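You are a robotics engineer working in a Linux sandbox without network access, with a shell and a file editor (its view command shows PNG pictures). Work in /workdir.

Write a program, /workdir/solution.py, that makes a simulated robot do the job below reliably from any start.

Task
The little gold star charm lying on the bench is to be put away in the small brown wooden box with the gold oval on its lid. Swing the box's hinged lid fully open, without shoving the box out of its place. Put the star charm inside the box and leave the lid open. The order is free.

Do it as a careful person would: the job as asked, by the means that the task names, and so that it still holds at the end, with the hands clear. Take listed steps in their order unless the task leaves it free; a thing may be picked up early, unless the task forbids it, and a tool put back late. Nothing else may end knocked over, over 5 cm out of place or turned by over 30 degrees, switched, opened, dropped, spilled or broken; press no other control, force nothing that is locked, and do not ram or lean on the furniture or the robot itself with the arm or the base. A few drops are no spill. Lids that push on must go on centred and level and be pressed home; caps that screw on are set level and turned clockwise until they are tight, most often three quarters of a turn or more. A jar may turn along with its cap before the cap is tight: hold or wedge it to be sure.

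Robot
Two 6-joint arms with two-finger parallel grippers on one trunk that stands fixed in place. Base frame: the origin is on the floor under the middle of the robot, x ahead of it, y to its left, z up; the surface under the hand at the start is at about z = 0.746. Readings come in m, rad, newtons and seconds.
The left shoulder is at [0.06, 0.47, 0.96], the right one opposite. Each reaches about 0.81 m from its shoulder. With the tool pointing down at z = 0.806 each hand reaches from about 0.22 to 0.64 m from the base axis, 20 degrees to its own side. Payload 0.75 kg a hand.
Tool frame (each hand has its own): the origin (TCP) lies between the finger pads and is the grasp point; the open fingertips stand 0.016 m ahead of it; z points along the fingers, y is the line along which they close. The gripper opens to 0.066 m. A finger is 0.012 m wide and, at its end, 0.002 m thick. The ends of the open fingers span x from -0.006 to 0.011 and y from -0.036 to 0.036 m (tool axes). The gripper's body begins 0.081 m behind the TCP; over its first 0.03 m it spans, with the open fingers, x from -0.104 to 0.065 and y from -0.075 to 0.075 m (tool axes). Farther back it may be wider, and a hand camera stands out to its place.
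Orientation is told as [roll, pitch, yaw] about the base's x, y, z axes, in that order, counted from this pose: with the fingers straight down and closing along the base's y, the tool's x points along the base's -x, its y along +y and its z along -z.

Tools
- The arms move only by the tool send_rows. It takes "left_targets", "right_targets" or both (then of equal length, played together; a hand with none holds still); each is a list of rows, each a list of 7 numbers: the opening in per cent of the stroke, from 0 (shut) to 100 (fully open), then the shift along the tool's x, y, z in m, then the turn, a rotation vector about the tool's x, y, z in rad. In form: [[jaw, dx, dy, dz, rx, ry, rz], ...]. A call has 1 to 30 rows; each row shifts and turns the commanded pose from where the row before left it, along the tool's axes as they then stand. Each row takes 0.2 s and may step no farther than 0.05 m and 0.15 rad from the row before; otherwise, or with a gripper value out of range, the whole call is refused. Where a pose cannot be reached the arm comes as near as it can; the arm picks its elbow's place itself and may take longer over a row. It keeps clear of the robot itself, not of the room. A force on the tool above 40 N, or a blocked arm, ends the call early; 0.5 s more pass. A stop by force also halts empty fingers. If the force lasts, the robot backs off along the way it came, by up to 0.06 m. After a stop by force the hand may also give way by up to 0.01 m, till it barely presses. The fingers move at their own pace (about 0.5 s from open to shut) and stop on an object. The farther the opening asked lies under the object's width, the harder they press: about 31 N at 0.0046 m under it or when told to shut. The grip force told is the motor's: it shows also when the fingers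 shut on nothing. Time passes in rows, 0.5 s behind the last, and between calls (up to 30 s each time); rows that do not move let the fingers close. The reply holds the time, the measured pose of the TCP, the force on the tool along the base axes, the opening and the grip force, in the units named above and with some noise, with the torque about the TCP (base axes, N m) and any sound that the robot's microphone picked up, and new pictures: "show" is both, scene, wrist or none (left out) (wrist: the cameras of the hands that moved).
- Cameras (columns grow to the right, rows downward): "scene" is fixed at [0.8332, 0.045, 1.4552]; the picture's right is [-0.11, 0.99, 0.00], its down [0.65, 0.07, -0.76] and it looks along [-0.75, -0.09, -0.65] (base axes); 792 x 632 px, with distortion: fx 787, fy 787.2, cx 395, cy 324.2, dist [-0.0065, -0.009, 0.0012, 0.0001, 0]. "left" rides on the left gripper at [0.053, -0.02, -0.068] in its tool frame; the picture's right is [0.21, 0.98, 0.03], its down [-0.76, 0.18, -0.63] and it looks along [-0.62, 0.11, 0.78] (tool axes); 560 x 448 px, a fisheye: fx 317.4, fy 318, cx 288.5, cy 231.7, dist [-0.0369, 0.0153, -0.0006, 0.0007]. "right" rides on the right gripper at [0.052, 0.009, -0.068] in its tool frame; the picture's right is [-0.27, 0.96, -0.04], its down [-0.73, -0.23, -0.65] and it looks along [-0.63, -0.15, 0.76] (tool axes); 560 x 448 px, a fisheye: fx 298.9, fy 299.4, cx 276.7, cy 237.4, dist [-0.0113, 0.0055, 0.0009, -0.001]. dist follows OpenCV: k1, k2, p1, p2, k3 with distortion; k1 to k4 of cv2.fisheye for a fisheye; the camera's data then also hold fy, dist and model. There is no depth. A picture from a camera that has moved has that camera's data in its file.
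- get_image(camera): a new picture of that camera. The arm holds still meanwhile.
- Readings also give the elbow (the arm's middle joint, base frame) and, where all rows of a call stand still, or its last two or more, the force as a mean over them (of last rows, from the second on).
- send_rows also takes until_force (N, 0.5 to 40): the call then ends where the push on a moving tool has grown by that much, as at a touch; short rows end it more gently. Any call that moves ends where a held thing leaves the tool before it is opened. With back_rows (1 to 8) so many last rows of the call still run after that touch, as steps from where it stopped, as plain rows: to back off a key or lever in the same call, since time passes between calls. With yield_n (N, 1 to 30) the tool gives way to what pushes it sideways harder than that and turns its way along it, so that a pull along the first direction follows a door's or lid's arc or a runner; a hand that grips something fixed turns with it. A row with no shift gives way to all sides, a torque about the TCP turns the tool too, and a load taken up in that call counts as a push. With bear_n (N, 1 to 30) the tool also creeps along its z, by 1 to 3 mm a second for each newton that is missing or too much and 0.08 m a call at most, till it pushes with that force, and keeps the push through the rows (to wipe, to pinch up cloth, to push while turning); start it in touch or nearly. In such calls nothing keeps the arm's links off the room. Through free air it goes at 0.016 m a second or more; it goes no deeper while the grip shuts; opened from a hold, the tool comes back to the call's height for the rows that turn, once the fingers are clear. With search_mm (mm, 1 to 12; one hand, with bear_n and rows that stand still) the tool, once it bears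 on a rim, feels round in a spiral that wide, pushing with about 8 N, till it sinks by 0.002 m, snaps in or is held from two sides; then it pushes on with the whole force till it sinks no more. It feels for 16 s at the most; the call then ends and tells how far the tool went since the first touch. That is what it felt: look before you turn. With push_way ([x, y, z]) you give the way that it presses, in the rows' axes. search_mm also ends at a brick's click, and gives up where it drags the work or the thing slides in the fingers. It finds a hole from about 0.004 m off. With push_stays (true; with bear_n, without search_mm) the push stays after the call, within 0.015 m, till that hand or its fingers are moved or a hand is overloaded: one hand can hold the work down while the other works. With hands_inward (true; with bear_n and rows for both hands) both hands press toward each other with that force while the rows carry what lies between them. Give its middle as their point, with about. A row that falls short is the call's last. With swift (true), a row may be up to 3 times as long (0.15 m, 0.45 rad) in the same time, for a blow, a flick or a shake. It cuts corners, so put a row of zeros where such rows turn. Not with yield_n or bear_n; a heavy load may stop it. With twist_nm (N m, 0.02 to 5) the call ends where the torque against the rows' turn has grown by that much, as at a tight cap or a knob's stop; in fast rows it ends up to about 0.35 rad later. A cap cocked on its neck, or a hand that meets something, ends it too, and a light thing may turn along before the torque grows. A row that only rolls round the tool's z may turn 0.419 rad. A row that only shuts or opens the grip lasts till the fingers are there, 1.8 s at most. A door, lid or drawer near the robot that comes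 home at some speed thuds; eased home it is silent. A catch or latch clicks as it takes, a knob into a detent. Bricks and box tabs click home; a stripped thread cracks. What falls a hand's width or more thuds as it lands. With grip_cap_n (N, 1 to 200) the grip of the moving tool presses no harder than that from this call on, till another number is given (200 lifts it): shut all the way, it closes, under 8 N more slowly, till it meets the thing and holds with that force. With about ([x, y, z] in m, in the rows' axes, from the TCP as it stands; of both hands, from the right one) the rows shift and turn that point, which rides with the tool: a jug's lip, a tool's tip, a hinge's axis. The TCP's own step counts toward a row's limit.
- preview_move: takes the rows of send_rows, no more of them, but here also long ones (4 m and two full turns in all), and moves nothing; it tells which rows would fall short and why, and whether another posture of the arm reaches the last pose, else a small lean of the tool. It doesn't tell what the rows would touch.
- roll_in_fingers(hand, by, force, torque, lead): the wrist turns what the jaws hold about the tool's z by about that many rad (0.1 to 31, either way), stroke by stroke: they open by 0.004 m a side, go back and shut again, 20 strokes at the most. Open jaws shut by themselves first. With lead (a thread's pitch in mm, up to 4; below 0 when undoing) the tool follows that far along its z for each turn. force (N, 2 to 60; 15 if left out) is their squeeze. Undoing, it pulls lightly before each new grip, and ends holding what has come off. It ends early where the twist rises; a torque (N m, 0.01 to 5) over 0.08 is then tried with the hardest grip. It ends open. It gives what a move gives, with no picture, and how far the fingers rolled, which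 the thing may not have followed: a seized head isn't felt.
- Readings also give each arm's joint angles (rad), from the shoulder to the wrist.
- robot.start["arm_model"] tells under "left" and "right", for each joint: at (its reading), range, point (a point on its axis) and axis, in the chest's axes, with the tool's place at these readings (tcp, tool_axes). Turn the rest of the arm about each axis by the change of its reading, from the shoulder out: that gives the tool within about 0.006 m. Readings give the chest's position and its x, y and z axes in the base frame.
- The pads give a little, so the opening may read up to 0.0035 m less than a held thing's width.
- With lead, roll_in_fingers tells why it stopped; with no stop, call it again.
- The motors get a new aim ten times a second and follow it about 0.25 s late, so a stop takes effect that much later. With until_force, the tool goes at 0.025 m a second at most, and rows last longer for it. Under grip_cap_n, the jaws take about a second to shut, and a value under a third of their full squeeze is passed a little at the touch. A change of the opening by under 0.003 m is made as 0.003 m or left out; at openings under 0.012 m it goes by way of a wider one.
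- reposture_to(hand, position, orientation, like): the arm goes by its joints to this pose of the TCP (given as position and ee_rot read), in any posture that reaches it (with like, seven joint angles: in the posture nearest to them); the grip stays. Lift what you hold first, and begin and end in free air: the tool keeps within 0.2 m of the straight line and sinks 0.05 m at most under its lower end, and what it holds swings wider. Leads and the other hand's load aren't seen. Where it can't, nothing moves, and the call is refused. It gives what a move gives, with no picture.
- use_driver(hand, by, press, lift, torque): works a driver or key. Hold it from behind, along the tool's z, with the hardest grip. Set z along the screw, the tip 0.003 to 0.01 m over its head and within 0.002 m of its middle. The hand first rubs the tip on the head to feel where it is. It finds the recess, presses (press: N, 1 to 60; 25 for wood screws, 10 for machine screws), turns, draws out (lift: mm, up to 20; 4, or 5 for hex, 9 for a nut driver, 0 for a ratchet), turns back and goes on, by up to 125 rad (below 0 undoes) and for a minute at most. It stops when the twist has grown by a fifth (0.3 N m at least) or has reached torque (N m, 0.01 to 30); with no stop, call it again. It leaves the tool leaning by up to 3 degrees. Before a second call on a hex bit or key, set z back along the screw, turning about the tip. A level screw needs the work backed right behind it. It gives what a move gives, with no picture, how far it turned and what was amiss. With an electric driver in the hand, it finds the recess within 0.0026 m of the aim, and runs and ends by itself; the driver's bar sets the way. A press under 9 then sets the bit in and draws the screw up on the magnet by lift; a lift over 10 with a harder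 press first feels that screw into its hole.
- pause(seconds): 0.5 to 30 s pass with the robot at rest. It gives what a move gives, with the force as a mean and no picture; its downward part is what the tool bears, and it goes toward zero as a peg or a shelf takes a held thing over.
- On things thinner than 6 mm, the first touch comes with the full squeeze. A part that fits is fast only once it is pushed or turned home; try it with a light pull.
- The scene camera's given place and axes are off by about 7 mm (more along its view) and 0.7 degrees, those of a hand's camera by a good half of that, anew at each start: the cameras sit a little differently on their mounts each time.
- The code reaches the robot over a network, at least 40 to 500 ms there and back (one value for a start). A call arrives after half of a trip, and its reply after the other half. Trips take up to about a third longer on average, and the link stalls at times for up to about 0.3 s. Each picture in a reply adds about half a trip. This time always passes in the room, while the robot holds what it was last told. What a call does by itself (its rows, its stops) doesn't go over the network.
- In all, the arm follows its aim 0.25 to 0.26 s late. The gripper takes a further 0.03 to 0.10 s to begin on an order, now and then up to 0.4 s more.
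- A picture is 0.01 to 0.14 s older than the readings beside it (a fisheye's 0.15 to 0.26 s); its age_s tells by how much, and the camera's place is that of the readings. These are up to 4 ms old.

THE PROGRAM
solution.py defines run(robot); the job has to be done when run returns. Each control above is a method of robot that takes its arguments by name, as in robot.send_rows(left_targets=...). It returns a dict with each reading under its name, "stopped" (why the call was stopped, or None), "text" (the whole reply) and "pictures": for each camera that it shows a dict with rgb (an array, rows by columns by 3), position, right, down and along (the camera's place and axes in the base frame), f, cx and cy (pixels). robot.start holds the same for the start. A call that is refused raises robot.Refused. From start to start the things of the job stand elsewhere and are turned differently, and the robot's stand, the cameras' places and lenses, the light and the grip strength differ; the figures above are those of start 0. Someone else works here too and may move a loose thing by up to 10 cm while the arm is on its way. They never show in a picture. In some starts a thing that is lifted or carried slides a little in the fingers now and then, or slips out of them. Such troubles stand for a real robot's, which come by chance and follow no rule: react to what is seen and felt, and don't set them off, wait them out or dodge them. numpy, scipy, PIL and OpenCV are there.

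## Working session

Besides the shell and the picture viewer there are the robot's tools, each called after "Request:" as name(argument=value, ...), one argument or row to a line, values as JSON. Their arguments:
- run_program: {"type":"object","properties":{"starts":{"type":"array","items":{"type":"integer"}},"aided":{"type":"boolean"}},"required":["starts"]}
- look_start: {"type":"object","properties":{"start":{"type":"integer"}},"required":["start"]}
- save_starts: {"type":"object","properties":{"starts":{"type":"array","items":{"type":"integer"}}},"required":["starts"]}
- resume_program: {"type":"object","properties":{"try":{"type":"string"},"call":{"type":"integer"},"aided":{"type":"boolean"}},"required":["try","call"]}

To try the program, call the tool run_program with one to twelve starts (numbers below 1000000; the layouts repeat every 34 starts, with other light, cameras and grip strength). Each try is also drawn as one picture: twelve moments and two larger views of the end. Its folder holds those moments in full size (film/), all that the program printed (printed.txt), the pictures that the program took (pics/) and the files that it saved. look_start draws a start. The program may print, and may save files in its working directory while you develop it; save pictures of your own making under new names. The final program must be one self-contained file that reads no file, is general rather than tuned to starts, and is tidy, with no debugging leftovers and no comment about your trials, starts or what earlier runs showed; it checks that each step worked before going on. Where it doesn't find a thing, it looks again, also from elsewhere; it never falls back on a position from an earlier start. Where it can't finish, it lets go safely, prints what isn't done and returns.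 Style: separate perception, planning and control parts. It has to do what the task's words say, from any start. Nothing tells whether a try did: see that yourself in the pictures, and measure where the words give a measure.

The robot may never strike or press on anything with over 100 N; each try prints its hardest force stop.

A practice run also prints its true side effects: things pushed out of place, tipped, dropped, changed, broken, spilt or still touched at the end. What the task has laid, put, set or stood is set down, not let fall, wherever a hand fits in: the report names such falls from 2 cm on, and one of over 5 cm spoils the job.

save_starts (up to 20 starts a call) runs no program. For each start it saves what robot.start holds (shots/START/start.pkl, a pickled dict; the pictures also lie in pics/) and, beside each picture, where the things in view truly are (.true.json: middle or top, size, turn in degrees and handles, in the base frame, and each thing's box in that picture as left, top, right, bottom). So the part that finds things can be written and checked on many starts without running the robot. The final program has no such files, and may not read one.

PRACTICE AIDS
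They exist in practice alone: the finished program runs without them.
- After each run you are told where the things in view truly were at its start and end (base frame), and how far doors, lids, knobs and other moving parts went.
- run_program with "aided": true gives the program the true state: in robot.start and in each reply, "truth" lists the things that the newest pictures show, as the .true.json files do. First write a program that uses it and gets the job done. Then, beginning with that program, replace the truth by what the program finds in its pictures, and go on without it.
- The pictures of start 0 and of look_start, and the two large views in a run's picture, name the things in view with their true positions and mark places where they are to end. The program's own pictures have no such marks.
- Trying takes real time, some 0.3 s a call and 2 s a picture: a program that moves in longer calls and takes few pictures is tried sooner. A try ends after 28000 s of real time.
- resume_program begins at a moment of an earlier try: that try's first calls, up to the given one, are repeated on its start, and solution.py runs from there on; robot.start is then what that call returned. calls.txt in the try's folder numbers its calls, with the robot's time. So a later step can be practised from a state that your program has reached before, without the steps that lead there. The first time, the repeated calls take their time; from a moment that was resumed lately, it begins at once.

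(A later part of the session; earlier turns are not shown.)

```bash
cd /workdir && cat src/12_box.py src/14_track.py
```

```text
# ---- the box. Its frame stands on the bench under its middle, with x toward the tab.
#      The lid's frame lies in the hinge.

BODY = np.array([-0.0425, -0.06, 0.0]), np.array([0.0425, 0.06, 0.062])
HINGE = np.array([-0.0425, 0.0, 0.064])
LID = np.array([0.0, -0.0602, -0.002]), np.array([0.0853, 0.0602, 0.0083])
TAB = np.array([0.085, -0.007, 0.0]), np.array([0.095, 0.007, 0.004])
CRANK = np.array([0.056, 0.015, 0.026]), np.array([0.076, 0.023, 0.034])
OVAL = np.array([0.0225, 0.036])
DOT = np.array([0.0062, 0.0066])
ROUNDING = {"body": 0.0006, "lid": 0.0033, "tab": 0.001}
FULLY_OPEN = np.radians(100)


@dataclass(frozen=True)
class Box:
    pose: Pose
    angle: float  # of the lid
    score: float = 0.0  # share of the model's edges that the picture bore out

    @property
    def front(self):
        return self.pose.axes[:, 0]

    @property
    def side(self):
        return self.pose.axes[:, 1]

    @property
    def lid(self):
        return self.pose @ Pose(HINGE, turn([0, -self.angle, 0]))

    @property
    def yaw(self):
        return np.arctan2(self.front[1], self.front[0])

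    def blocks(self):
        lid = self.lid
        return {"body": Block(self.pose, *BODY), "lid": Block(lid, *LID), "tab": Block(lid, *TAB)}

    def nudged(self, step):
        return Box(self.pose.nudged(step), self.angle + step[6])


def outline_edges(block, eye, rounding, spacing, kind):
    """Points on the outline of a cuboid with rounded edges."""
    low, high = block.low + rounding, block.high - rounding
    local_eye = block.pose.to_local(eye)
    facing = np.array([local_eye < low, local_eye > high])
    parts = []
    for k, a, b in itertools.product(range(3), (0, 1), (0, 1)):
        i, j = (k + 1) % 3, (k + 2) % 3
        if facing[a, i] == facing[b, j]:
            continue
        count = max(1, int((high[k] - low[k]) / spacing))
        points = np.empty((count, 3))
        points[:, i], points[:, j] = (low, high)[a][i], (low, high)[b][j]
        points[:, k] = low[k] + (high[k] - low[k]) * (np.arange(count) + 0.5) / count
        outward = unit(np.cross(np.eye(3)[k], points[0] - local_eye))
        outward *= np.sign(outward @ (points[0] - (low + high) / 2))
        parts.append(Edges.of(block.pose.to_world(points + rounding * outward), block.pose.axes[:, k],
                              block.pose.axes @ outward, kind))
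    return Edges.join(parts)


def inlay_edges(lid, radii, count, kind):
    """Points on a gold ellipse in the middle of the lid's top."""
    t = np.arange(count) * 2 * np.pi / count
    outward = np.column_stack([radii[0] * np.cos(t), radii[1] * np.sin(t), 0 * t])
    along = np.column_stack([-radii[0] * np.sin(t), radii[1] * np.cos(t), 0 * t])
    middle = [(LID[0][0] + LID[1][0]) / 2, 0, LID[1][2]]
    return Edges.of(lid.to_world(outward + middle), unit(along) @ lid.axes.T, unit(outward) @ lid.axes.T, kind)


def box_edges(picture, box):
    """The edges of the box that this picture should show."""
    eye, blocks, lid = picture.pose.origin, box.blocks(), box.lid
    parts = []
    for name, block in blocks.items():
        edges = outline_edges(block, eye, ROUNDING[name], 0.002 if name == "tab" else 0.004, name)
        beside = edges.points + 0.002 * edges.outward
        keep = np.ones(len(beside), bool)
        for other in blocks.keys() - {name}:
            keep &= blocks[other].entry(eye, beside) > (1.02 if name == "tab" else 1e3)
        parts.append(edges[keep])
    if unit(lid.to_local(eye) - LID[1] * [0.5, 0, 1])[2] > 0.25:
        parts += [inlay_edges(lid, OVAL, 48, "oval"), inlay_edges(lid, DOT, 12, "dot")]
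    edges = Edges.join(parts)
    return edges[picture.shows(picture.project(edges.points))]


def box_edge_strength(picture, box):
    """How to tell the box's edges: wood against the rest, gold lines on wood, the tab's rim."""
    green = np.ascontiguousarray(picture.rgb[..., 1:].mean(2))
    line = max(2.0, 0.0015 * picture.pixels_per_metre(box.lid.origin))

    def strength_of(across, kinds):
        contrast = np.linalg.norm(across(picture.rgb, 1) - across(picture.rgb, -1), axis=-1)
        sharp = np.sqrt(contrast / 0.05)
        wood = np.clip((across(picture.red, -2.5) - across(picture.red, 2.5)) / 0.08, 0, 1)
        oval = (across(green, 0) - np.maximum(across(green, -line), across(green, line))) / 0.03
        dot = (across(green, -1) - across(green, 1)) / 0.04
        kinds = kinds[:, None]
        return np.select([kinds == "oval", kinds == "dot", kinds == "tab"], [oval, dot, sharp], wood * sharp)

    return strength_of


def fit_box(picture, guess, spread, reaches=(12, 8, 5, 3, 2.5)):
    """Pull a guess of the box onto the picture's edges."""
    state = np.zeros(7)
    strength_of = box_edge_strength(picture, guess)
    for reach in reaches:
        box = guess.nudged(state)
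        edges = box_edges(picture, box)
        if len(edges.points) < 25:
            return replace(guess, score=0.0)
        found, normals, _, strength = seek_edges(picture, edges, strength_of, reach)
        on_body = (edges.kinds == "body")[:, None]
        local = np.where(on_body, box.pose.to_local(edges.points), box.lid.to_local(edges.points))

        def misses_of(step):
            moved = guess.nudged(step)
            points = np.where(on_body, moved.pose.to_world(local), moved.lid.to_world(local))
            return ((picture.project(points) - found) * normals).sum(1)

        weights = np.clip(strength, 0, 1)
        state = robust_fit(misses_of, weights, state, spread, 0.45 * reach)
    score = (weights * np.exp(-0.5 * (misses_of(state) / 1.2) ** 2)).sum() / (len(weights) + 10)
    box = guess.nudged(state)
    return replace(box, score=float(score + min(0.0, box.angle + 0.03)))


def wood_map(picture, shrink):
    """A small map: +1 on wood, -1 on other things, 0 where the dark robot may hide the box."""
    wood = np.clip((picture.red - 0.11) / 0.05, -1, 1)
    wood[((picture.light < 0.33) & (wood < 0.5)) | (picture.hidden > 0.5)] = 0
    return cv2.resize(wood, None, fx=1 / shrink, fy=1 / shrink, interpolation=cv2.INTER_AREA)


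def slide_onto_wood(picture, wood, shrink, box, slack):
    """Move a guess across the view, by up to slack (m), to where its silhouette covers most wood."""
    middle = box.pose.to_world([0, 0, 0.05])
    room = int(min(slack * picture.pixels_per_metre(middle), 150) / shrink) + 1
    shape = np.zeros((wood.shape[0] + 2 * room, wood.shape[1] + 2 * room), np.uint8)
    for name in ("body", "lid"):
        corners = box.blocks()[name].corners()
        pixels = picture.project((corners[:, None] + corners[None]).reshape(-1, 3) / 2)
        cv2.fillConvexPoly(shape, cv2.convexHull((16 * (pixels / shrink + room - 0.4)).astype(np.int32)), 1, shift=4)
    x, y, w, h = cv2.boundingRect(shape)
    if w == 0:
        return -np.inf, box
    window = np.pad(wood, 2 * room)[y:y + h + 2 * room, x:x + w + 2 * room]
    cover = cv2.matchTemplate(window, shape[y:y + h, x:x + w].astype(np.float32), cv2.TM_CCORR)
    _, best, _, place = cv2.minMaxLoc(cover)
    pixel = picture.project(middle) + (np.array(place) - room) * shrink
    moved = picture.pose.origin + picture.ray(pixel) * np.linalg.norm(middle - picture.pose.origin)
    if abs(moved[2] - middle[2]) > 0.01 and picture.ray(pixel)[2] < -0.6:
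        moved = picture.on_level(pixel, middle[2])
    return best, replace(box, pose=box.pose.shifted(moved - middle))


def best_box(picture, guesses, slack, spread, tries):
    """The best fit from the first guess and from those whose silhouettes suit the picture most."""
    shrink = 4 if picture.fisheye else 2
    wood = wood_map(picture, shrink)
    slid = sorted((slide_onto_wood(picture, wood, shrink, g, slack) for g in guesses), key=lambda s: -s[0])
    fits = [fit_box(picture, box, spread) for box in guesses[:1] + [box for _, box in slid[:tries]]]
    return max(fits, key=lambda box: box.score, default=None)


def brass_evidence(picture, box):
    """How clearly the tab and the crank's shaft stand out where this guess has them."""
    blocks = box.blocks()
    evidence = 0.0
    for frame, middle, aside in ((box.lid, [0.0915, 0, 0.004], 0.015), (box.pose, [0.066, 0.019, 0.03], 0.012)):
        points = frame.to_world(np.array(middle) + np.outer([0, -aside, aside], [0, 1, 0]))
        pixels = picture.project(points)
        covered = min(blocks[name].entry(picture.pose.origin, points[:1])[0] for name in ("body", "lid")) < 1
        if picture.shows(pixels).all() and not covered:
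            gold, left, right = sample(picture.yellow - picture.red, pixels)
            evidence += np.clip(gold - max(left, right), -0.1, 0.4)
    return evidence


def right_way_round(picture, box, spread):
    """A shut box has the same outline from both sides: choose the side that has the tab."""
    if box.angle > 0.35:
        return box
    turned = Box(box.pose @ upright(np.zeros(3), np.pi), 0.0)
    return max((box, fit_box(picture, turned, spread)), key=lambda b: b.score + brass_evidence(picture, b))


def box_spread(tilt, lid=0.25):
    """How far off a guess may be, given the doubt (rad) about the camera's tilt and the lid's angle."""
    return np.array([0.03, 0.03, 0.015, tilt, tilt, 0.2, lid])


def upright(origin, yaw):
    return Pose(np.asarray(origin, float), turn(yaw * UP))


def on_bench(point):
    return bool((point[:2] > BENCH_LOW).all() and (point[:2] < BENCH_HIGH).all())


def find_box(picture, spread, angles):
    """Search the whole picture for the box, with its lid near one of these angles."""
    mask = cv2.morphologyEx((picture.red > 0.12).astype(np.uint8), cv2.MORPH_OPEN, np.ones((5, 5), np.uint8))
    _, _, stats, middles = cv2.connectedComponentsWithStats(mask)
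    guesses = []
    for area, pixel in zip(stats[1:, cv2.CC_STAT_AREA], middles[1:]):
        middle = picture.on_level(pixel, BENCH_Z + 0.04)
        if on_bench(middle) and area > 0.003 * picture.pixels_per_metre(middle) ** 2:
            guesses += [Box(upright(middle - 0.04 * UP, yaw), angle)
                        for yaw in np.radians(np.arange(0, 360, 12)) for angle in angles]
    box = best_box(picture, guesses, 0.04, spread, 16)
    return right_way_round(picture, box, spread) if box and box.score > 0.4 else None


# ---- keeping track

ZERO_SPREAD = [0.025, 0.015, 0.015, 0.07, 0.04, 0.04]  # how far each joint may stand from its reading


class BoxTracker:
    """A Kalman filter over the box's place and the joints' true zeros, fed by the hand cameras."""

    def __init__(self, models, box):
        self.models = models
        self.box = replace(box, pose=upright(box.pose.origin, box.yaw))
        self.covariance = np.diag(np.r_[ZERO_SPREAD, ZERO_SPREAD, 0.012, 0.012, 0.01, 0.015] ** 2)
        self.calibrated = set()

    def update(self, hand, joints, seen):
        model, first = self.models[hand], 6 * HANDS.index(hand)
        middle = Pose(seen.pose.to_local(seen.lid.to_world(LID[1] * [0.5, 0, 1])), np.eye(3))
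        in_hand = model.pose_at(joints).inverse() @ seen.pose @ middle
        place, drift = self.box.pose, [0.002, 0.002, 0.0005, 0.015]
        allowed = 1.0 if hand in self.calibrated else 4.0
        if (np.linalg.norm(level(seen.pose.origin - place.origin)) > 0.012 * allowed
                or seen.front @ self.box.front < np.cos(0.08 * allowed)):
            place, drift = upright(level(seen.pose.origin) + place.origin * UP, seen.yaw), [0.1, 0.1, 0.0005, 0.5]
        self.covariance += np.diag(np.r_[np.full(12, 0.0015), drift] ** 2)
        whitening = np.linalg.inv(np.linalg.cholesky(self.covariance))

        def place_after(step):
            return place.nudged(np.r_[step[12:15], 0, 0, step[15]])

        def misses(step):
            by_hand, by_box = model.pose_at(joints + step[first:first + 6]) @ in_hand, place_after(step) @ middle
            return np.r_[whitening @ step, (by_hand.origin - by_box.origin) / 0.0004,
                         rotvec_of(by_hand.axes @ by_box.axes.T) / 0.01]

        fit = least_squares(misses, np.zeros(16), method="lm")
        self.covariance = np.linalg.inv(fit.jac.T @ fit.jac)
        model.zeros = model.zeros + fit.x[first:first + 6]
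        self.box = replace(seen, pose=place_after(fit.x))
        self.calibrated.add(hand)
```

```bash
cd /workdir && cat src/20_kin.py src/21_plan.py
```

```text
# ================================================================== planning
# A hand's pose is that of its fingertips: the tool's axes, set midway between the fingers' ends.

TIP_IN_TOOL = Pose(FINGERTIP, np.eye(3))
STROKE = 0.066
HAND_PARTS = [([-0.038, -0.077, -0.125], [0.038, 0.077, -0.079]),  # the fingers' rail
              ([-0.107, -0.023, -0.145], [-0.030, 0.023, -0.084]),  # the housing on its back
              ([-0.035, -0.035, -0.230], [0.035, 0.035, -0.125])]   # the wrist
LINK_RADIUS = 0.04


def tool_axes(camera_side, pointing):
    """Tool axes whose z points this way and whose x, the camera's side, is nearest to that way."""
    z = unit(pointing)
    y = unit(np.cross(z, camera_side))
    return np.column_stack([np.cross(y, z), y, z])


def backed_off(pose, distance):
    return pose.shifted(-distance * pose.axes[:, 2])


def between(a, b, step=0.02, angle_step=0.1):
    """Poses along the straight way from a to b, without a."""
    spin = rotvec_of(b.axes @ a.axes.T)
    count = int(max(np.linalg.norm(b.origin - a.origin) / step, np.linalg.norm(spin) / angle_step)) + 1
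    return [a.nudged(np.r_[b.origin - a.origin, spin] * k / count) for k in range(1, count + 1)]


def skin(low, high, spacing=0.02):
    """Points on the faces of a cuboid."""
    grid = np.array(list(itertools.product(*(np.linspace(a, b, int((b - a) / spacing) + 2)
                                             for a, b in zip(low, high)))))
    return grid[(np.isclose(grid, low) | np.isclose(grid, high)).any(1)]


class ArmModel:
    """An arm's kinematics and shape, and how far each joint truly stands from where it is read.

    Joints: the waist's heading, the upper arm's lean, the elbow's bend, the wrist's roll, pitch and roll.
    """

    def __init__(self, start, hand, camera):
        told = start["arm_model"][hand]
        shoulder, elbow, wrist = np.array(told["point"])[[1, 3, 5]]
        self.hand = hand
        self.shoulder = np.array(start["chest position"]) + shoulder
        self.upper, self.fore = np.linalg.norm(elbow - shoulder), np.linalg.norm(wrist - elbow)
        self.wrist_to_tip = FINGERTIP + UP * np.linalg.norm(told["tcp"] - wrist)
        self.most_pitch, self.most_roll = np.array(told["range"])[5:, 1]
        self.zeros = np.zeros(6)
        self.parts = HAND_PARTS + [([0.03, camera[1] - 0.018, -0.11], camera + [0.015, 0.018, 0.013])]
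        self.bulk = np.vstack([skin(*part) for part in self.parts]) - FINGERTIP
        self.finger = np.vstack([finger_section(0, 1, back) for back in np.arange(0, 0.096, 0.005)]) - FINGERTIP

    def elbow(self, joints):
        return self.shoulder + self.upper * (np.sin(joints[1]) * heading(joints[0]) + np.cos(joints[1]) * UP)

    def forward(self, joints):
        forearm = Rotation.from_euler("ZY", [joints[0], joints[1] + joints[2]]).as_matrix()
        axes = forearm @ Rotation.from_euler("ZYZ", joints[3:]).as_matrix()
        return Pose(self.elbow(joints) + self.fore * forearm[:, 2] + axes @ self.wrist_to_tip, axes)

    def inverse(self, pose):
        """Beyond reach, the elbow's bend comes out as zero."""
        x, y, z = pose.to_world(-self.wrist_to_tip) - self.shoulder
        a, b = self.upper, self.fore
        bend = np.arccos(np.clip((x * x + y * y + z * z - a * a - b * b) / (2 * a * b), -1, 1))
        lean = np.arctan2(np.hypot(x, y), z) - np.arctan2(b * np.sin(bend), a + b * np.cos(bend))
        waist = np.arctan2(y, x)
        wrist = Rotation.from_euler("ZY", [waist, lean + bend]).as_matrix().T @ pose.axes
        return np.array([waist, lean, bend, np.arctan2(wrist[1, 2], wrist[0, 2]),
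                         np.arccos(np.clip(wrist[2, 2], -1, 1)), np.arctan2(wrist[2, 1], -wrist[2, 0])])

    def pose_at(self, joints):
        """The true pose at these readings of the joints."""
        return self.forward(joints + self.zeros)

    def joints_for(self, pose):
        return self.inverse(pose) - self.zeros

    def leeway(self, joints):
        """How far (rad) the arm is from being stretched, from a straight wrist and from its stops."""
        _, _, bend, twist, pitch, roll = joints
        return np.array([bend - 0.15, 2.6 - bend, 1.9 - abs(twist), pitch - 0.15,
                         self.most_pitch - pitch, self.most_roll - abs(roll)])

    def strain(self, pose):
        """A cost that grows as the leeway shrinks; inf where too little is left for corrections."""
        leeway = self.leeway(self.joints_for(pose))
        return np.inf if leeway.min() < 0.17 else float(((0.25 / leeway) ** 2).sum())

    def hand_points(self, width):
        finger = self.finger + [0, width / 2, 0]
        return np.vstack([finger, finger * [1, -1, 1], self.bulk])

    def clearance(self, pose, width, obstacles):
        """The least room around the arm, less what a point is uncertain by so far from the fingertips."""
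        local = self.hand_points(width)
        links = np.linspace(pose.to_world(-self.wrist_to_tip), self.elbow(self.inverse(pose)), 12)
        points = np.vstack([pose.to_world(local), links])
        margins = np.r_[0.09 * (np.linalg.norm(local[:, [0, 2]], axis=1) - 0.035),
                        np.full(len(links), LINK_RADIUS + 0.02)]
        return float(min((obstacle.distance(points) - margins).min() for obstacle in obstacles))

    def blocks(self, pose, width):
        """The arm as an obstacle to the other one."""
        tool = pose @ TIP_IN_TOOL.inverse()
        blocks = [Block(tool, *map(np.array, part)) for part in self.parts]
        for back in (0.0, 0.032, 0.064):
            corners = np.vstack([finger_section(width, side, back + k) for side in (-1, 1) for k in (0, 0.032)])
            blocks.append(Block(tool, corners.min(0), corners.max(0)))
        elbow = self.elbow(self.inverse(pose))
        for end in (self.shoulder, pose.to_world(-self.wrist_to_tip)):
            frame = Pose(elbow, tool_axes(UP + level(elbow - end), end - elbow))
            blocks.append(Block(frame, np.full(3, -LINK_RADIUS), LINK_RADIUS + UP * np.linalg.norm(end - elbow)))
        return blocks


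# ---- what is in the way

WORLD = Pose(np.zeros(3), np.eye(3))
PLATFORM = Block(WORLD, np.array([-0.3, -0.62, 0.7]), np.array([0.19, 0.62, 0.838]))  # the robot's own
CRANK_SWEEP = np.array([0.04, -0.024, 0.006]), np.array([0.078, 0.024, 0.04])
WALL, FLOOR = 0.005, 0.03
FIGURE = np.array([-0.013, -0.015, FLOOR]), np.array([0.013, 0.015, 0.057])  # stands in the box's middle


def surroundings(box):
    bench = Block(WORLD, np.array([0.15, -2, 0]), np.array([2, 2, box.pose.origin[2]]))
    return [bench, PLATFORM]


def obstacles_with(box):
    blocks = box.blocks()
    return surroundings(box) + [blocks["body"], blocks["lid"], Block(box.pose, *CRANK_SWEEP)]


def crowding(clearance, wanted):
    return np.inf if clearance < 0 else 3 * max(0.0, 1 - clearance / wanted) ** 2


def cramping(model, pose, width, box):
    """A cost for coming near the bench or the platform, or low over the bench's back, where other things stand."""
    x, _, z = (pose.to_world(model.bulk) - box.pose.origin[2] * UP).T
    lowness = np.clip((x - 0.38) / 0.08, 0, 1) * np.clip((0.15 - z) / 0.06, 0, None) ** 2
    return 3 * lowness.max() + crowding(model.clearance(pose, width, surroundings(box)), 0.02)


def cheapest(options, rough_cost, extra_cost):
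    """The option whose two costs add up least, and that sum; the extra one is slow to work out."""
    best, least = None, np.inf
    for cost, option in sorted(((rough_cost(o), o) for o in options), key=lambda pair: pair[0]):
        if cost >= least:
            break
        cost += extra_cost(option)
        if cost < least:
            best, least = option, cost
    return best, least


def leaning_axes(leans, headings=12, rolls=8):
    """Tool axes that point down with these leans, all around and rolled every way."""
    for lean in leans:
        for way, roll in itertools.product(range(headings if lean else 1), range(rolls)):
            yield (turn(lean * heading(2 * np.pi * way / headings))
                   @ tool_axes(heading(2 * np.pi * roll / rolls), -UP))


def lean_of(pose):
    return float(np.arccos(np.clip(-pose.axes[2, 2], -1, 1)))


# ---- ways through the air

def rest_pose(model):
    side = np.sign(model.shoulder[1])
    return Pose(np.array([0.37, 0.44 * side, BENCH_Z + 0.29]), tool_axes([-1, 0, 0], -UP))


def plan_view(model, target, distance, obstacles):
    """A pose whose fingers point at the target from this far, so that the camera sees it between them."""
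    poses = (backed_off(Pose(target, axes), distance) for axes in leaning_axes((0, 0.2, 0.4, 0.6, 0.8)))
    return cheapest(poses, lambda pose: model.strain(pose) + 3 * lean_of(pose) ** 2 + 0.2 * pose.axes[0, 0],
                    lambda pose: crowding(model.clearance(pose, STROKE, obstacles) - 0.01, 0.03))[0]


def plan_route(model, start, goal, width, obstacles):
    """Joint angles that lead from one pose to another, arching over what is in the way; None if none do."""
    a, b = model.joints_for(start), model.joints_for(goal)
    share = np.linspace(0, 1, int(np.abs(b - a).max() / 0.08) + 10)[1:, None]
    wanted = min(0.03, *(model.clearance(pose, width, obstacles) - 0.003 for pose in (start, goal)))
    best, most = None, min(wanted, 0.0) - 0.002
    for arch in (0, 0.08, 0.16, 0.28, 0.42):
        way = a + share * (b - a) + arch * np.sqrt(np.abs(np.sin(np.pi * share))) * [0, -1, 0, 0, 0.3, 0]
        clearance = min(model.clearance(model.pose_at(joints), width, obstacles) for joints in way)
        if clearance >= wanted:
            return way
        if clearance > most:
            best, most = way, clearance
    return best


# ---- the lid

PINCH = np.array([0.0915, 0.0, 0.002])  # in the lid's frame
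TAB_OPENING = 0.036
APPROACH = 0.04
TAB_CORNER = np.array([0.0525, -0.008, 0.064])  # in the box's frame, with the lid shut


@dataclass(frozen=True)
class Stroke:
    """A pinch on the tab's two sides, with which the hand turns along with the lid for a stretch."""
    hand: str
    camera_side: int  # 1: the camera is on the box's front side
    slant: float      # the hand's lean along the hinge ...
    lean: float       # ... and toward the box's front, as it takes the tab
    begin: float      # the lid's angles
    end: float

    def pose(self, box, angle, lead=0.0):
        """The hand's pose at this angle of the lid, turned ahead of it by the lead."""
        axes = turn([0, self.begin - angle - lead, 0]) @ turn([self.slant, 0, 0]) @ turn([0, self.lean, 0])
        axes = box.pose.axes @ axes @ tool_axes([self.camera_side, 0, 0], -UP)
        return Pose(replace(box, angle=angle).lid.to_world(PINCH) + axes @ [0.001 * self.camera_side, 0, 0.003], axes)

    def awkwardness(self):
        """Slanted jaws hold worse, and fingers square to the lid may graze its front edge."""
        return 25 * self.slant ** 2 + 12 * max(0.0, 0.5 - self.lean - self.begin) ** 2 + 0.5 * (self.camera_side < 0)


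def strokes(hands, begin, ends):
    leans = [lean for lean in np.arange(-0.3, 1.06, 0.125) if 0.15 < lean + begin < 2.2]
    for hand, side, slant, lean, end in itertools.product(hands, (1, -1), (0, -0.15, 0.15, -0.3, 0.3), leans, ends):
        yield Stroke(hand, side, slant, lean, begin, end)


def plan_stroke(models, box, poses):
    """The next stroke toward the lid's stop: a long one, by a hand that has little to turn from its pose."""
    way = FULLY_OPEN + 0.01 - box.angle

    def stages(stroke):
        on_arc = [stroke.pose(box, angle) for angle in np.linspace(stroke.begin, stroke.end, 4)]
        return on_arc + [backed_off(on_arc[0], APPROACH), backed_off(on_arc[-1], APPROACH)]

    def effort(stroke):
        to_turn = np.linalg.norm(rotvec_of(poses[stroke.hand].axes.T @ stroke.pose(box, box.angle).axes))
        return (max(models[stroke.hand].strain(pose) + lean_of(pose) ** 2 for pose in stages(stroke))
                + stroke.awkwardness() + 0.7 * way / (stroke.end - stroke.begin) + 0.1 * to_turn)

    def tightness(stroke):
        return max(cramping(models[stroke.hand], pose, TAB_OPENING, box) for pose in stages(stroke))

    return cheapest(strokes(models, box.angle, box.angle + way / np.array([1, 2, 3, 5])), effort, tightness)[0]


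@dataclass(frozen=True)
class Straddle:
    """A wide grip with one finger on the tab and the other on the box's side wall.

    Twisting it lifts the lid out of its catch, with no pull on the box. The fingers' ends are too close
    together for it, so they come in from the front and reach far down, where the tab meets a wider gap.
    """
    hand: str
    camera_side: int

    def pose(self, box, out=0.0, aside=0.0, up=0.0):
        """The hand's pose with a finger at the tab, or so far out in front, aside from the tab and higher."""
        rear = 2 if self.camera_side > 0 else 1
        lean = np.arctan(abs(FINGER_FLARE[rear, 0])) + 0.03
        axes = turn([0, 0, 0.08]) @ turn([0.04, 0, 0]) @ turn([0, lean, 0]) @ tool_axes([self.camera_side, 0, 0], -UP)
        corner = axes @ (finger_section(STROKE, self.camera_side, 0)[rear] - FINGERTIP)
        face = axes @ [0, self.camera_side, FINGER_FLARE[rear, 1]]
        place = np.array([BODY[1][0] + 0.0005, 0, 0.022])
        place[1] = (TAB_CORNER - place) @ face / face[1]
        return box.pose @ Pose(place - corner + [out, -aside, up], axes)

    def twisted(self, box, pose, angle):
        pivot = pose.to_world(finger_section(STROKE, -self.camera_side, 0).mean(0) - FINGERTIP)
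        spin = turn(-angle * box.front)
        return Pose(pivot + spin @ (pose.origin - pivot), spin @ pose.axes)


@dataclass(frozen=True)
class Hold:
    """Shut fingertips set on the lid just in front of the hinge, where pressing holds the box but not the lid."""
    hand: str
    axes: np.ndarray

    def pose(self, box):
        corners = (np.vstack([finger_section(0, side, 0) for side in (-1, 1)]) - FINGERTIP) @ self.axes.T
        lowest = np.average(corners, axis=0, weights=np.exp(-corners[:, 2] / 0.0005))
        return Pose(box.lid.to_world([0.009, -0.048, LID[1][2]]) - lowest, self.axes)


def plan_unlatch(models, box):
    """A straddle for one hand and a hold for the other, clear of each other; None if there are none."""
    def cost_of(hand, poses, width):
        cost = max(models[hand].strain(pose) for pose in poses)
        return cost if np.isinf(cost) else cost + cramping(models[hand], poses[0], width, box)

    pairs = []
    for twister, holder in (HANDS, HANDS[::-1]):
        twists, holds = [], []
        for straddle in (Straddle(twister, 1), Straddle(twister, -1)):
            pose = straddle.pose(box)
            poses = [straddle.pose(box, 0.014), straddle.pose(box, 0.014, up=0.06), straddle.twisted(box, pose, 0.12)]
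            twists.append((cost_of(twister, poses, STROKE), straddle, models[twister].blocks(pose, STROKE)))
        for axes in leaning_axes((0, 0.2, 0.4, 0.6, 0.8, 1.0)):
            hold = Hold(holder, axes)
            pose = hold.pose(box)
            holds.append((cost_of(holder, [pose, backed_off(pose, APPROACH)], 0) + lean_of(pose) ** 2, hold, pose))
        pairs += itertools.product(*([o for o in options if np.isfinite(o[0])] for options in (twists, holds)))

    def closeness(pair):
        (_, _, blocks), (_, hold, pose) = pair
        return crowding(models[hold.hand].clearance(pose, 0, blocks), 0.025)

    pair, _ = cheapest(pairs, lambda pair: pair[0][0] + pair[1][0], closeness)
    return pair and (pair[0][1], pair[1][1])
```

```bash
cd /workdir && cat src/30_arm.py dev/jb.py dev/e10.py dev/wrap.py dev/k.sh
```

```text
# =================================================================== control

# Per joint: how far the aim has to lead it to move it up or down, the least move worth making, its stiffness.
LEAD_UP = np.array([0.003, 0.011, 0.007, 0.004, 0.004, 0.003])
LEAD_DOWN = np.array([-0.003, -0.024, -0.008, -0.004, -0.004, -0.004])
LEAST_MOVE = np.array([0.001, 0.001, 0.002, 0.003, 0.003, 0.012])
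STIFFNESS = np.array([160, 295, 420, 80, 250, 10])


class Setback(Exception):
    """A step has not worked."""


class Arm:
    """Moves one soft arm accurately, by leading each joint by what its friction takes."""

    def __init__(self, robot, hand, arms):
        self.robot, self.hand, self.arms = robot, hand, arms
        self.width = self.opening = robot.start[hand + "_width"]
        picture = Picture(robot.start["pictures"][hand])
        picture = picture.seen_from(self._tool(robot.start).inverse() @ picture.pose)
        self.camera, _ = fit_camera_mount(picture, self.width)
        self.model = ArmModel(robot.start, hand, self.camera.origin)
        self.aim = self.joints = self.model.inverse(self._tool(robot.start) @ TIP_IN_TOOL)
        self.offset, self.play = (LEAD_UP + LEAD_DOWN) / 2, (LEAD_UP - LEAD_DOWN) / 2
        self.last_way = np.zeros(6)

    @property
    def pose(self):
        return self.model.pose_at(self.joints)

    def blocks(self):
        return self.model.blocks(self.pose, self.width)

    def _tool(self, reply):
        axes = Rotation.from_euler("xyz", reply[self.hand + "_ee_rot"]).as_matrix() @ np.diag([-1.0, 1.0, -1.0])
        return Pose(np.array(reply[self.hand + "_position"]), axes)

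    def read(self, reply):
        """Take in a reply; False if the robot has given up this hand's aim."""
        self.joints = self.model.inverse(self._tool(reply) @ TIP_IN_TOOL)
        self.width, self.load = reply[self.hand + "_width"], np.array(reply[self.hand + "_force"])
        kept = not reply["stopped"] and f"{self.hand} hand out of reach" not in reply["text"]
        if not kept:
            self.aim, self.last_way = self.joints, np.zeros(6)
        return kept

    def _send(self, aims, **options):
        """Lead the joints through these aims and let them come to rest; False if the move was cut short."""
        tools = [self.model.forward(aim) @ TIP_IN_TOOL.inverse() for aim in [self.aim, *aims, aims[-1]]]
        tools = tools[:1] + [pose for a, b in zip(tools, tools[1:]) for pose in between(a, b, 0.049, 0.149)]
        steps = [a.inverse() @ b for a, b in zip(tools, tools[1:])]
        jaw = min(100.0, 100 * self.opening / STROKE)
        rows = [np.r_[jaw, step.origin, rotvec_of(step.axes)].tolist() for step in steps]
        for first in range(0, len(rows), 30):
            reply = self.robot.send_rows(**{self.hand + "_targets": rows[first:first + 30]}, **options)
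            kept = {hand: arm.read(reply) for hand, arm in self.arms.items()}
            if not kept[self.hand]:
                return False
        self.aim = aims[-1]
        return True

    def follow(self, route, free=True):
        """Go through these joint angles. A free move, touching nothing, also tells the joints' friction."""
        start = reached = self.joints
        aim, way, aims = self.aim, np.zeros(6), []
        for joints in route:
            moves = np.abs(joints - reached) > LEAST_MOVE
            way = np.where(moves, np.sign(joints - reached), way)
            reached = np.where(moves, joints, reached)
            aim = np.where(moves, joints + self.offset + way * self.play, aim)
            aims.append(aim)
        done = self._send(aims)
        if done and free:
            self._learn_friction(way, np.abs(reached - start).max() < 0.1)
        return done

    def _learn_friction(self, way, short):
        surplus = (self.aim - self.joints - self.offset - way * self.play) * np.abs(way)
        turned_back = short & (way * self.last_way < 0)
        usual = (LEAD_UP - LEAD_DOWN) / 2
        play = np.clip(self.play + turned_back * way * surplus / 2, 0.5 * usual, 2 * usual)
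        self.offset = self.offset + surplus - way * (play - self.play)
        self.play, self.last_way = play, np.where(way == 0, self.last_way, way)

    def glide(self, poses, step=0.01, free=True):
        """Go in straight lines through these poses, by this much in each row."""
        stops = [self.pose, *poses]
        route = [self.model.joints_for(pose) for a, b in zip(stops, stops[1:]) for pose in between(a, b, step, 0.06)]
        least = min(0.0, self.model.leeway(self.joints).min())
        if min(self.model.leeway(joints).min() for joints in route) < least:
            raise Setback(f"the {self.hand} hand cannot reach that far")
        return self.follow(route, free)

    def settle(self, pose, tolerance=0.001):
        for _ in range(5):
            off = self.pose.inverse() @ pose
            if np.abs(off.origin).max() < tolerance and np.linalg.norm(rotvec_of(off.axes)) < 0.03:
                return
            self.glide([pose])

    def travel(self, goal, obstacles):
        route = plan_route(self.model, self.pose, goal, max(self.width, self.opening), obstacles)
        if route is None or not self.follow(route):
            raise Setback(f"the {self.hand} hand finds no free way")

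    def _wind_up(self, force, torque=(0, 0, 0)):
        """How far the aim has to lie beyond the joints for the fingertips to bear with this force and torque."""
        poses = [self.model.pose_at(self.joints + step) for step in 1e-4 * np.eye(6)]
        work = [(pose.origin - self.pose.origin) @ force + rotvec_of(pose.axes @ self.pose.axes.T) @ torque
                for pose in poses]
        return np.array(work) / 1e-4 / STIFFNESS

    def _ease_to(self, aim):
        return self._send(np.linspace(self.aim, aim, int(np.abs(aim - self.aim).max() / 0.015) + 2)[1:])

    def strive(self, start, pose, force, torque):
        """Make from the start for this pose, and bear with this force (N) and torque (N m) even there."""
        joints = self.model.joints_for(pose)
        lead = np.clip(joints - self.model.joints_for(start), -self.play, self.play)
        return self._ease_to(joints + self.offset + lead + self._wind_up(force, torque))

    def relax(self):
        self._ease_to(self.joints + self.offset)

    def bear_down(self, force):
        """Press on what the fingertips touch, till the motors tell this force."""
        for _ in range(5):
            missing = force - self.load[2]
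            if missing < 1.5:
                break
            if not self._ease_to(self.aim + self._wind_up(-0.8 * missing * UP)):
                return False
        return True

    def set_jaws(self, opening, force=200):
        self.opening = opening
        self._send([self.aim], grip_cap_n=force)

    def look(self):
        picture = Picture(self.robot.get_image(camera=self.hand)["pictures"][self.hand])
        picture.hidden = finger_mask(picture.seen_from(self.camera), self.width)
        return picture.seen_from(self.pose @ TIP_IN_TOOL.inverse() @ self.camera)


class Job:
    def __init__(s,robot):
        s.robot=robot;s.arms={}
        for h in HANDS: s.arms[h]=Arm(robot,h,s.arms)
        s.models={h:a.model for h,a in s.arms.items()}
        s.tracker=BoxTracker(s.models,find_box(Picture(robot.start['pictures']['scene']),box_spread(0.01),(0.03,0.25)))
    @property
    def box(s): return s.tracker.box
    def obst(s,a): return obstacles_with(s.box)+s.arms[other_hand(a.hand)].blocks()
    def sight(s,a,lid=0.02,flip=False,use=True):
        box=s.box;p=a.look();sp=box_spread(0.012 if a.hand in s.tracker.calibrated and use else 0.07,lid)
        b=best_box(p,[box.nudged(np.array([0,0,dz,0,0,y,0])) for y in (0,-.08,.08) for dz in (0,-.012,.012)],0.05,sp,4)
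        if flip: b=right_way_round(p,b,sp)
        say('   sight',len(LOG),a.hand,round(b.score,2),(b.pose.origin-box.pose.origin)*1e3,np.degrees(rotvec_of(b.pose.axes@box.pose.axes.T)),'lid',np.degrees(b.angle).round(1))
        if use: s.tracker.update(a.hand,a.joints,b);say('      zeros',a.model.zeros*1e3,'box',s.box.pose.origin*1e3,np.degrees(s.box.yaw).round(1))
        return b
    def take(s,L,st,force):
        L.opening=TAB_OPENING;g=lambda:st.pose(s.box,s.box.angle)
        L.travel(backed_off(g(),APPROACH),s.obst(L));s.sight(L)
        L.settle(backed_off(g(),0.016),0.002);s.sight(L);L.settle(backed_off(g(),0.012));L.glide([g()],0.004,False)
        L.set_jaws(0,force)
        if L.width<0.012: raise Setback('missed')

def run(robot):
    J=Job(robot);A=J.arms
    for a in A.values(): a.travel(rest_pose(a.model),J.obst(a))
    for a in A.values():
        a.travel(plan_view(a.model,J.box.pose.to_world([0,0,0.07]),0.11,J.obst(a)),J.obst(a));J.sight(a,0.04,True)
        a.travel(rest_pose(a.model),J.obst(a))
    J.tracker.box=replace(J.box,angle=0)
    st,hold=plan_unlatch(J.models,J.box);say('Stroke',st)
    L,H=A[st.hand],A[hold.hand]
    H.opening=0;H.travel(backed_off(hold.pose(J.box),APPROACH).shifted(0.01*UP),J.obst(H));J.sight(H,0.003)
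    H.settle(hold.pose(J.box).shifted(0.008*UP),0.002);J.sight(H,0.003);hp=hold.pose(J.box);H.settle(hp.shifted(0.004*UP))
    L.travel(st.pose(J.box,0.014,0.004,0.06),J.obst(L));J.sight(L,0.003)
    L.settle(st.pose(J.box,0.014,0.004,0.025),0.002);J.sight(L,0.003)
    L.settle(st.pose(J.box,0.013,0.004));J.sight(L,0.003)
    rel=lambda:((L.pose.origin-st.pose(J.box).origin)@J.box.pose.axes*1e3,np.degrees(rotvec_of(L.pose.axes@st.pose(J.box).axes.T)@J.box.pose.axes))
    L.settle(st.pose(J.box,0.006,0.003));say(' k a',*rel(),tstr(LOG[-1]['r']))
    L.glide([st.pose(J.box,0.006,0.0)],0.002);say(' k b',*rel(),tstr(LOG[-1]['r']))
    L.glide([st.pose(J.box,0,0.0005)],0.002);say(' k c',*rel(),tstr(LOG[-1]['r']));L.look()
    L.set_jaws(0.056,8);say(' k w',L.width*1e3,*rel(),tstr(LOG[-1]['r']));L.look()
    if L.width<0.059: return
    H.glide([hp.shifted(-0.003*UP)],0.002,False);H.bear_down(28);L.set_jaws(0.056)
    h0=H.pose.origin;l0=L.pose;box=J.box;say('bends',L.joints[2].round(2),H.joints[2].round(2),L.width*1e3)
    for k in np.arange(0.1,1.21,0.1):
        if not L.strive(l0,st.twisted(box,l0,0.1*k),-4*k*UP,-2.5*k*box.front): break
        r=LOG[-1]['r'];T=things(r)
        say('      k',round(k,1),round(L.width*1e3,1),(L.pose.origin-l0.origin)@box.pose.axes*1e3,np.degrees(rotvec_of(L.pose.axes@l0.axes.T)@box.pose.axes),(L.load@box.pose.axes).round(0),(np.array(r[L.hand+'_wrist_torque'])@box.front).round(1),'H',(H.load@box.pose.axes).round(0),T.get('music box lid',{}).get('now'),T.get('music box',{}).get('tilt'))
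        if L.width>0.0657: break
    L.look();L.relax();H.relax();H.glide([H.pose.shifted(0.012*UP)],0.005);say(' k r',tstr(LOG[-1]['r']))
    L.set_jaws(STROKE);L.glide([l0.shifted(0.002*UP)]);say(' k o',tstr(LOG[-1]['r']))
    L.glide([l0.shifted(0.014*box.front)],0.004);L.glide([L.pose.shifted(0.06*UP)]);L.look();say(' k e',tstr(LOG[-1]['r']))


# ------------------------------------------------ development wrapper
import pickle,traceback,sys,time
LOG=[];OUT=open('out.txt','w');ARMS={}
np.set_printoptions(suppress=True,linewidth=220,precision=1)
def say(*a): print(*a,file=OUT,flush=True)
def things(r): return {x['name']:x for x in (r.get('truth') or [])}
def tstr(r):
    T=things(r);ex=''
    if 'music box lid' in T: ex+=f" lid {T['music box lid']['now']}"
    if 'music box' in T: ex+=f" box {T['music box']['centre']} {T['music box']['yaw']} t{T['music box']['tilt']}"
    if 'star charm' in T: ex+=f" star {T['star charm']['centre']} t{T['star charm']['tilt']}"
    return ex
def caller():
    n=[];f=sys._getframe(2)
    while f and f.f_code.co_name not in('run','main','real_run'):
        if f.f_code.co_name not in ('_send','follow','dsend','dfollow'): n.append(f.f_code.co_name)
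        f=f.f_back
    return '<'.join(n[:3])
class Spy:
    def __init__(s,r): s.r=r;s.start=r.start;s.Refused=r.Refused
    def __getattr__(s,n):
        def f(**kw):
            r=getattr(s.r,n)(**kw);LOG.append(dict(call=n,kw=kw,r=r,tag=caller()))
            odd=[k for k in r if ' ' in k and 'joints allow' not in k and not k.startswith('stop') and not k.startswith(('left_','right_','chest'))]
            if r.get('stopped') or odd or 'sound' in r: say('   !!',len(LOG),r.get('stopped'),[(k,r[k]) for k in odd],r.get('sound'))
            return r
        return f
_s,_f,_l=Arm._send,Arm.follow,Arm.look
def dsend(s,aims,**kw):
    ok=_s(s,aims,**kw);e=LOG[-1];e.update(h=s.hand,aim=s.aim,q=s.joints,pose=(s.pose.origin,s.pose.axes));r=e['r']
    g=s.__dict__.pop('goal',None)
    say(len(LOG),s.hand[0],e['tag'],'at',s.pose.origin*1e3,'' if g is None else f'miss {(s.model.forward(s.joints).origin-s.model.forward(g).origin)*1e3}','w',round(s.width*1e3,1),'F',np.array(r[s.hand+'_force']).round(0),tstr(r))
    return ok
def dfollow(s,route,free=True): s.goal=route[-1];return _f(s,route,free)
def dlook(s,*a,**k):
    p=_l(s,*a,**k);LOG[-1].update(h=s.hand,cam=(p.pose.origin,p.pose.axes),mount=(s.camera.origin,s.camera.axes),width=s.width,hidden=p.hidden.astype(bool),pose=(s.pose.origin,s.pose.axes));return p
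Arm._send,Arm.follow,Arm.look=dsend,dfollow,dlook
real_run=run
def run(robot):
    t=time.process_time()
    try: real_run(Spy(robot))
    except Exception: say(traceback.format_exc());print('EXC')
    finally:
        say('cpu',round(time.process_time()-t,1));pickle.dump(dict(start=robot.start,log=LOG),open('log.pkl','wb'))
for d in "$@"; do echo == $d; sed 's/ star.*//' $d/out.txt | grep -e ' k ' -e '!!' -e bends -e Stroke -e Setback: -e Error| sed -E 's/np.float64//g; s/([0-9]\.[0-9]{3})[0-9]+/\1/g; s/ +/ /g; s/\. / /g; s/\[ /[/g; s/\.?\s?\]/]/g' | cut -c1-110; done
```

Request:
run_program(
  starts=[3],
  aided=true,
)

```text
start 3: the program ran to its end; ended at 91 s after 56 calls; force stops 1, the hardest at 40 N; side effects: the hand isn't clear of music box lid; picture: runs/015_start3/film.png
truly, at the start (base frame, m): music box lid middle [0.303, 0.152, 0.822], turned to -0.0 degrees (shut 0.0, open 100.0); star charm middle [0.348, -0.269, 0.757], turned 166.0 degrees; music box middle [0.303, 0.152, 0.785], turned 179.0 degrees; music box crank middle [0.287, 0.214, 0.784], turned to 0.5 degrees (shut 0.0, open 360.0); brush washer key middle [0.46, -0.222, 0.782], slid to -0.0 (shut 0.0, open 0.002); nail drill switch middle [0.454, 0.29, 0.784], slid to 0.0 (shut 0.0, open 0.008); nail drill middle [0.456, 0.287, 0.767], turned -52.0 degrees; nail polish cap middle [0.554, 0.239, 0.809], turned -56.0 degrees; brush washer mat middle [0.528, -0.227, 0.788], turned to -0.0 degrees (shut 0.0, open 360.0); brush washer middle [0.514, -0.226, 0.793], turned -94.0 degrees; gel brush middle [0.579, 0.373, 0.834], turned -94.0 degrees; make-up brush middle [0.537, -0.097, 0.764], turned -4.0 degrees; make-up brush middle [0.54, -0.056,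 0.764], turned 9.0 degrees; make-up brush middle [0.535, -0.127, 0.764], turned -4.0 degrees; bangle middle [0.545, 0.033, 0.763], turned -85.0 degrees; nail drill bit middle [0.511, 0.218, 0.765], turned to 0.0 degrees (shut 0.0, open 360.0)
truly, at the end (base frame, m): music box lid middle [0.3, 0.15, 0.822], turned to -0.0 degrees (shut 0.0, open 100.0); star charm middle [0.348, -0.269, 0.757], turned 166.0 degrees; music box middle [0.3, 0.15, 0.785], turned -177.0 degrees; music box crank middle [0.279, 0.211, 0.783], turned to 2.9 degrees (shut 0.0, open 360.0); ring middle [0.523, 0.089, 0.761], turned -85.0 degrees; nail drill switch middle [0.454, 0.29, 0.784], slid to 0.0 (shut 0.0, open 0.008); nail drill middle [0.456, 0.287, 0.767], turned -52.0 degrees; ring dish middle [0.544, 0.05, 0.76], turned -85.0 degrees; ring middle [0.559, 0.092, 0.762], turned -85.0 degrees; bangle middle [0.545, 0.033, 0.763], turned -85.0 degrees; felt cleaning pad middle [0.564, 0.152, 0.767]; nail polish cap middle [0.554, 0.239, 0.809], turned -56.0 degrees; nail polish bottle middle [0.554, 0.239, 0.778], turned -56.0 degrees; make-up brush middle [0.54, -0.056, 0.764], turned 9.0 degrees; loose nail tip middle [0.495, 0.383, 0.757], turned 44.0 degrees; loose nail tip middle [0.526, 0.36, 0.757], turned -74.0 degrees
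truly, parts that move: music box lid turns from 0 (shut) to 100 (open) degrees: -0 at the start, -0 to 0.1 on the way, -0 at the end; music box crank turns from 0 (shut) to 360 (open) degrees: 0.5 at the start, 0.5 to 2.9 on the way, 2.9 at the end; brush washer key slides from 0 (shut) to 2 (open) mm: -0 at the start, -0 to -0 on the way, -0 at the end; nail drill switch slides from 0 (shut) to 8 (open) mm: 0 at the start, 0 to 0 on the way, 0 at the end; brush washer mat turns from 0 (shut) to 360 (open) degrees: -0 at the start, -0 to -0 on the way, -0 at the end; nail drill bit turns from 0 (shut) to 360 (open) degrees: 0 at the start, 0 to 0 on the way, 0 at the end; bag sealer arm turns from 0 (shut) to 18 (open) degrees: -0 at the start, -0 to -0 on the way, -0 at the end
```

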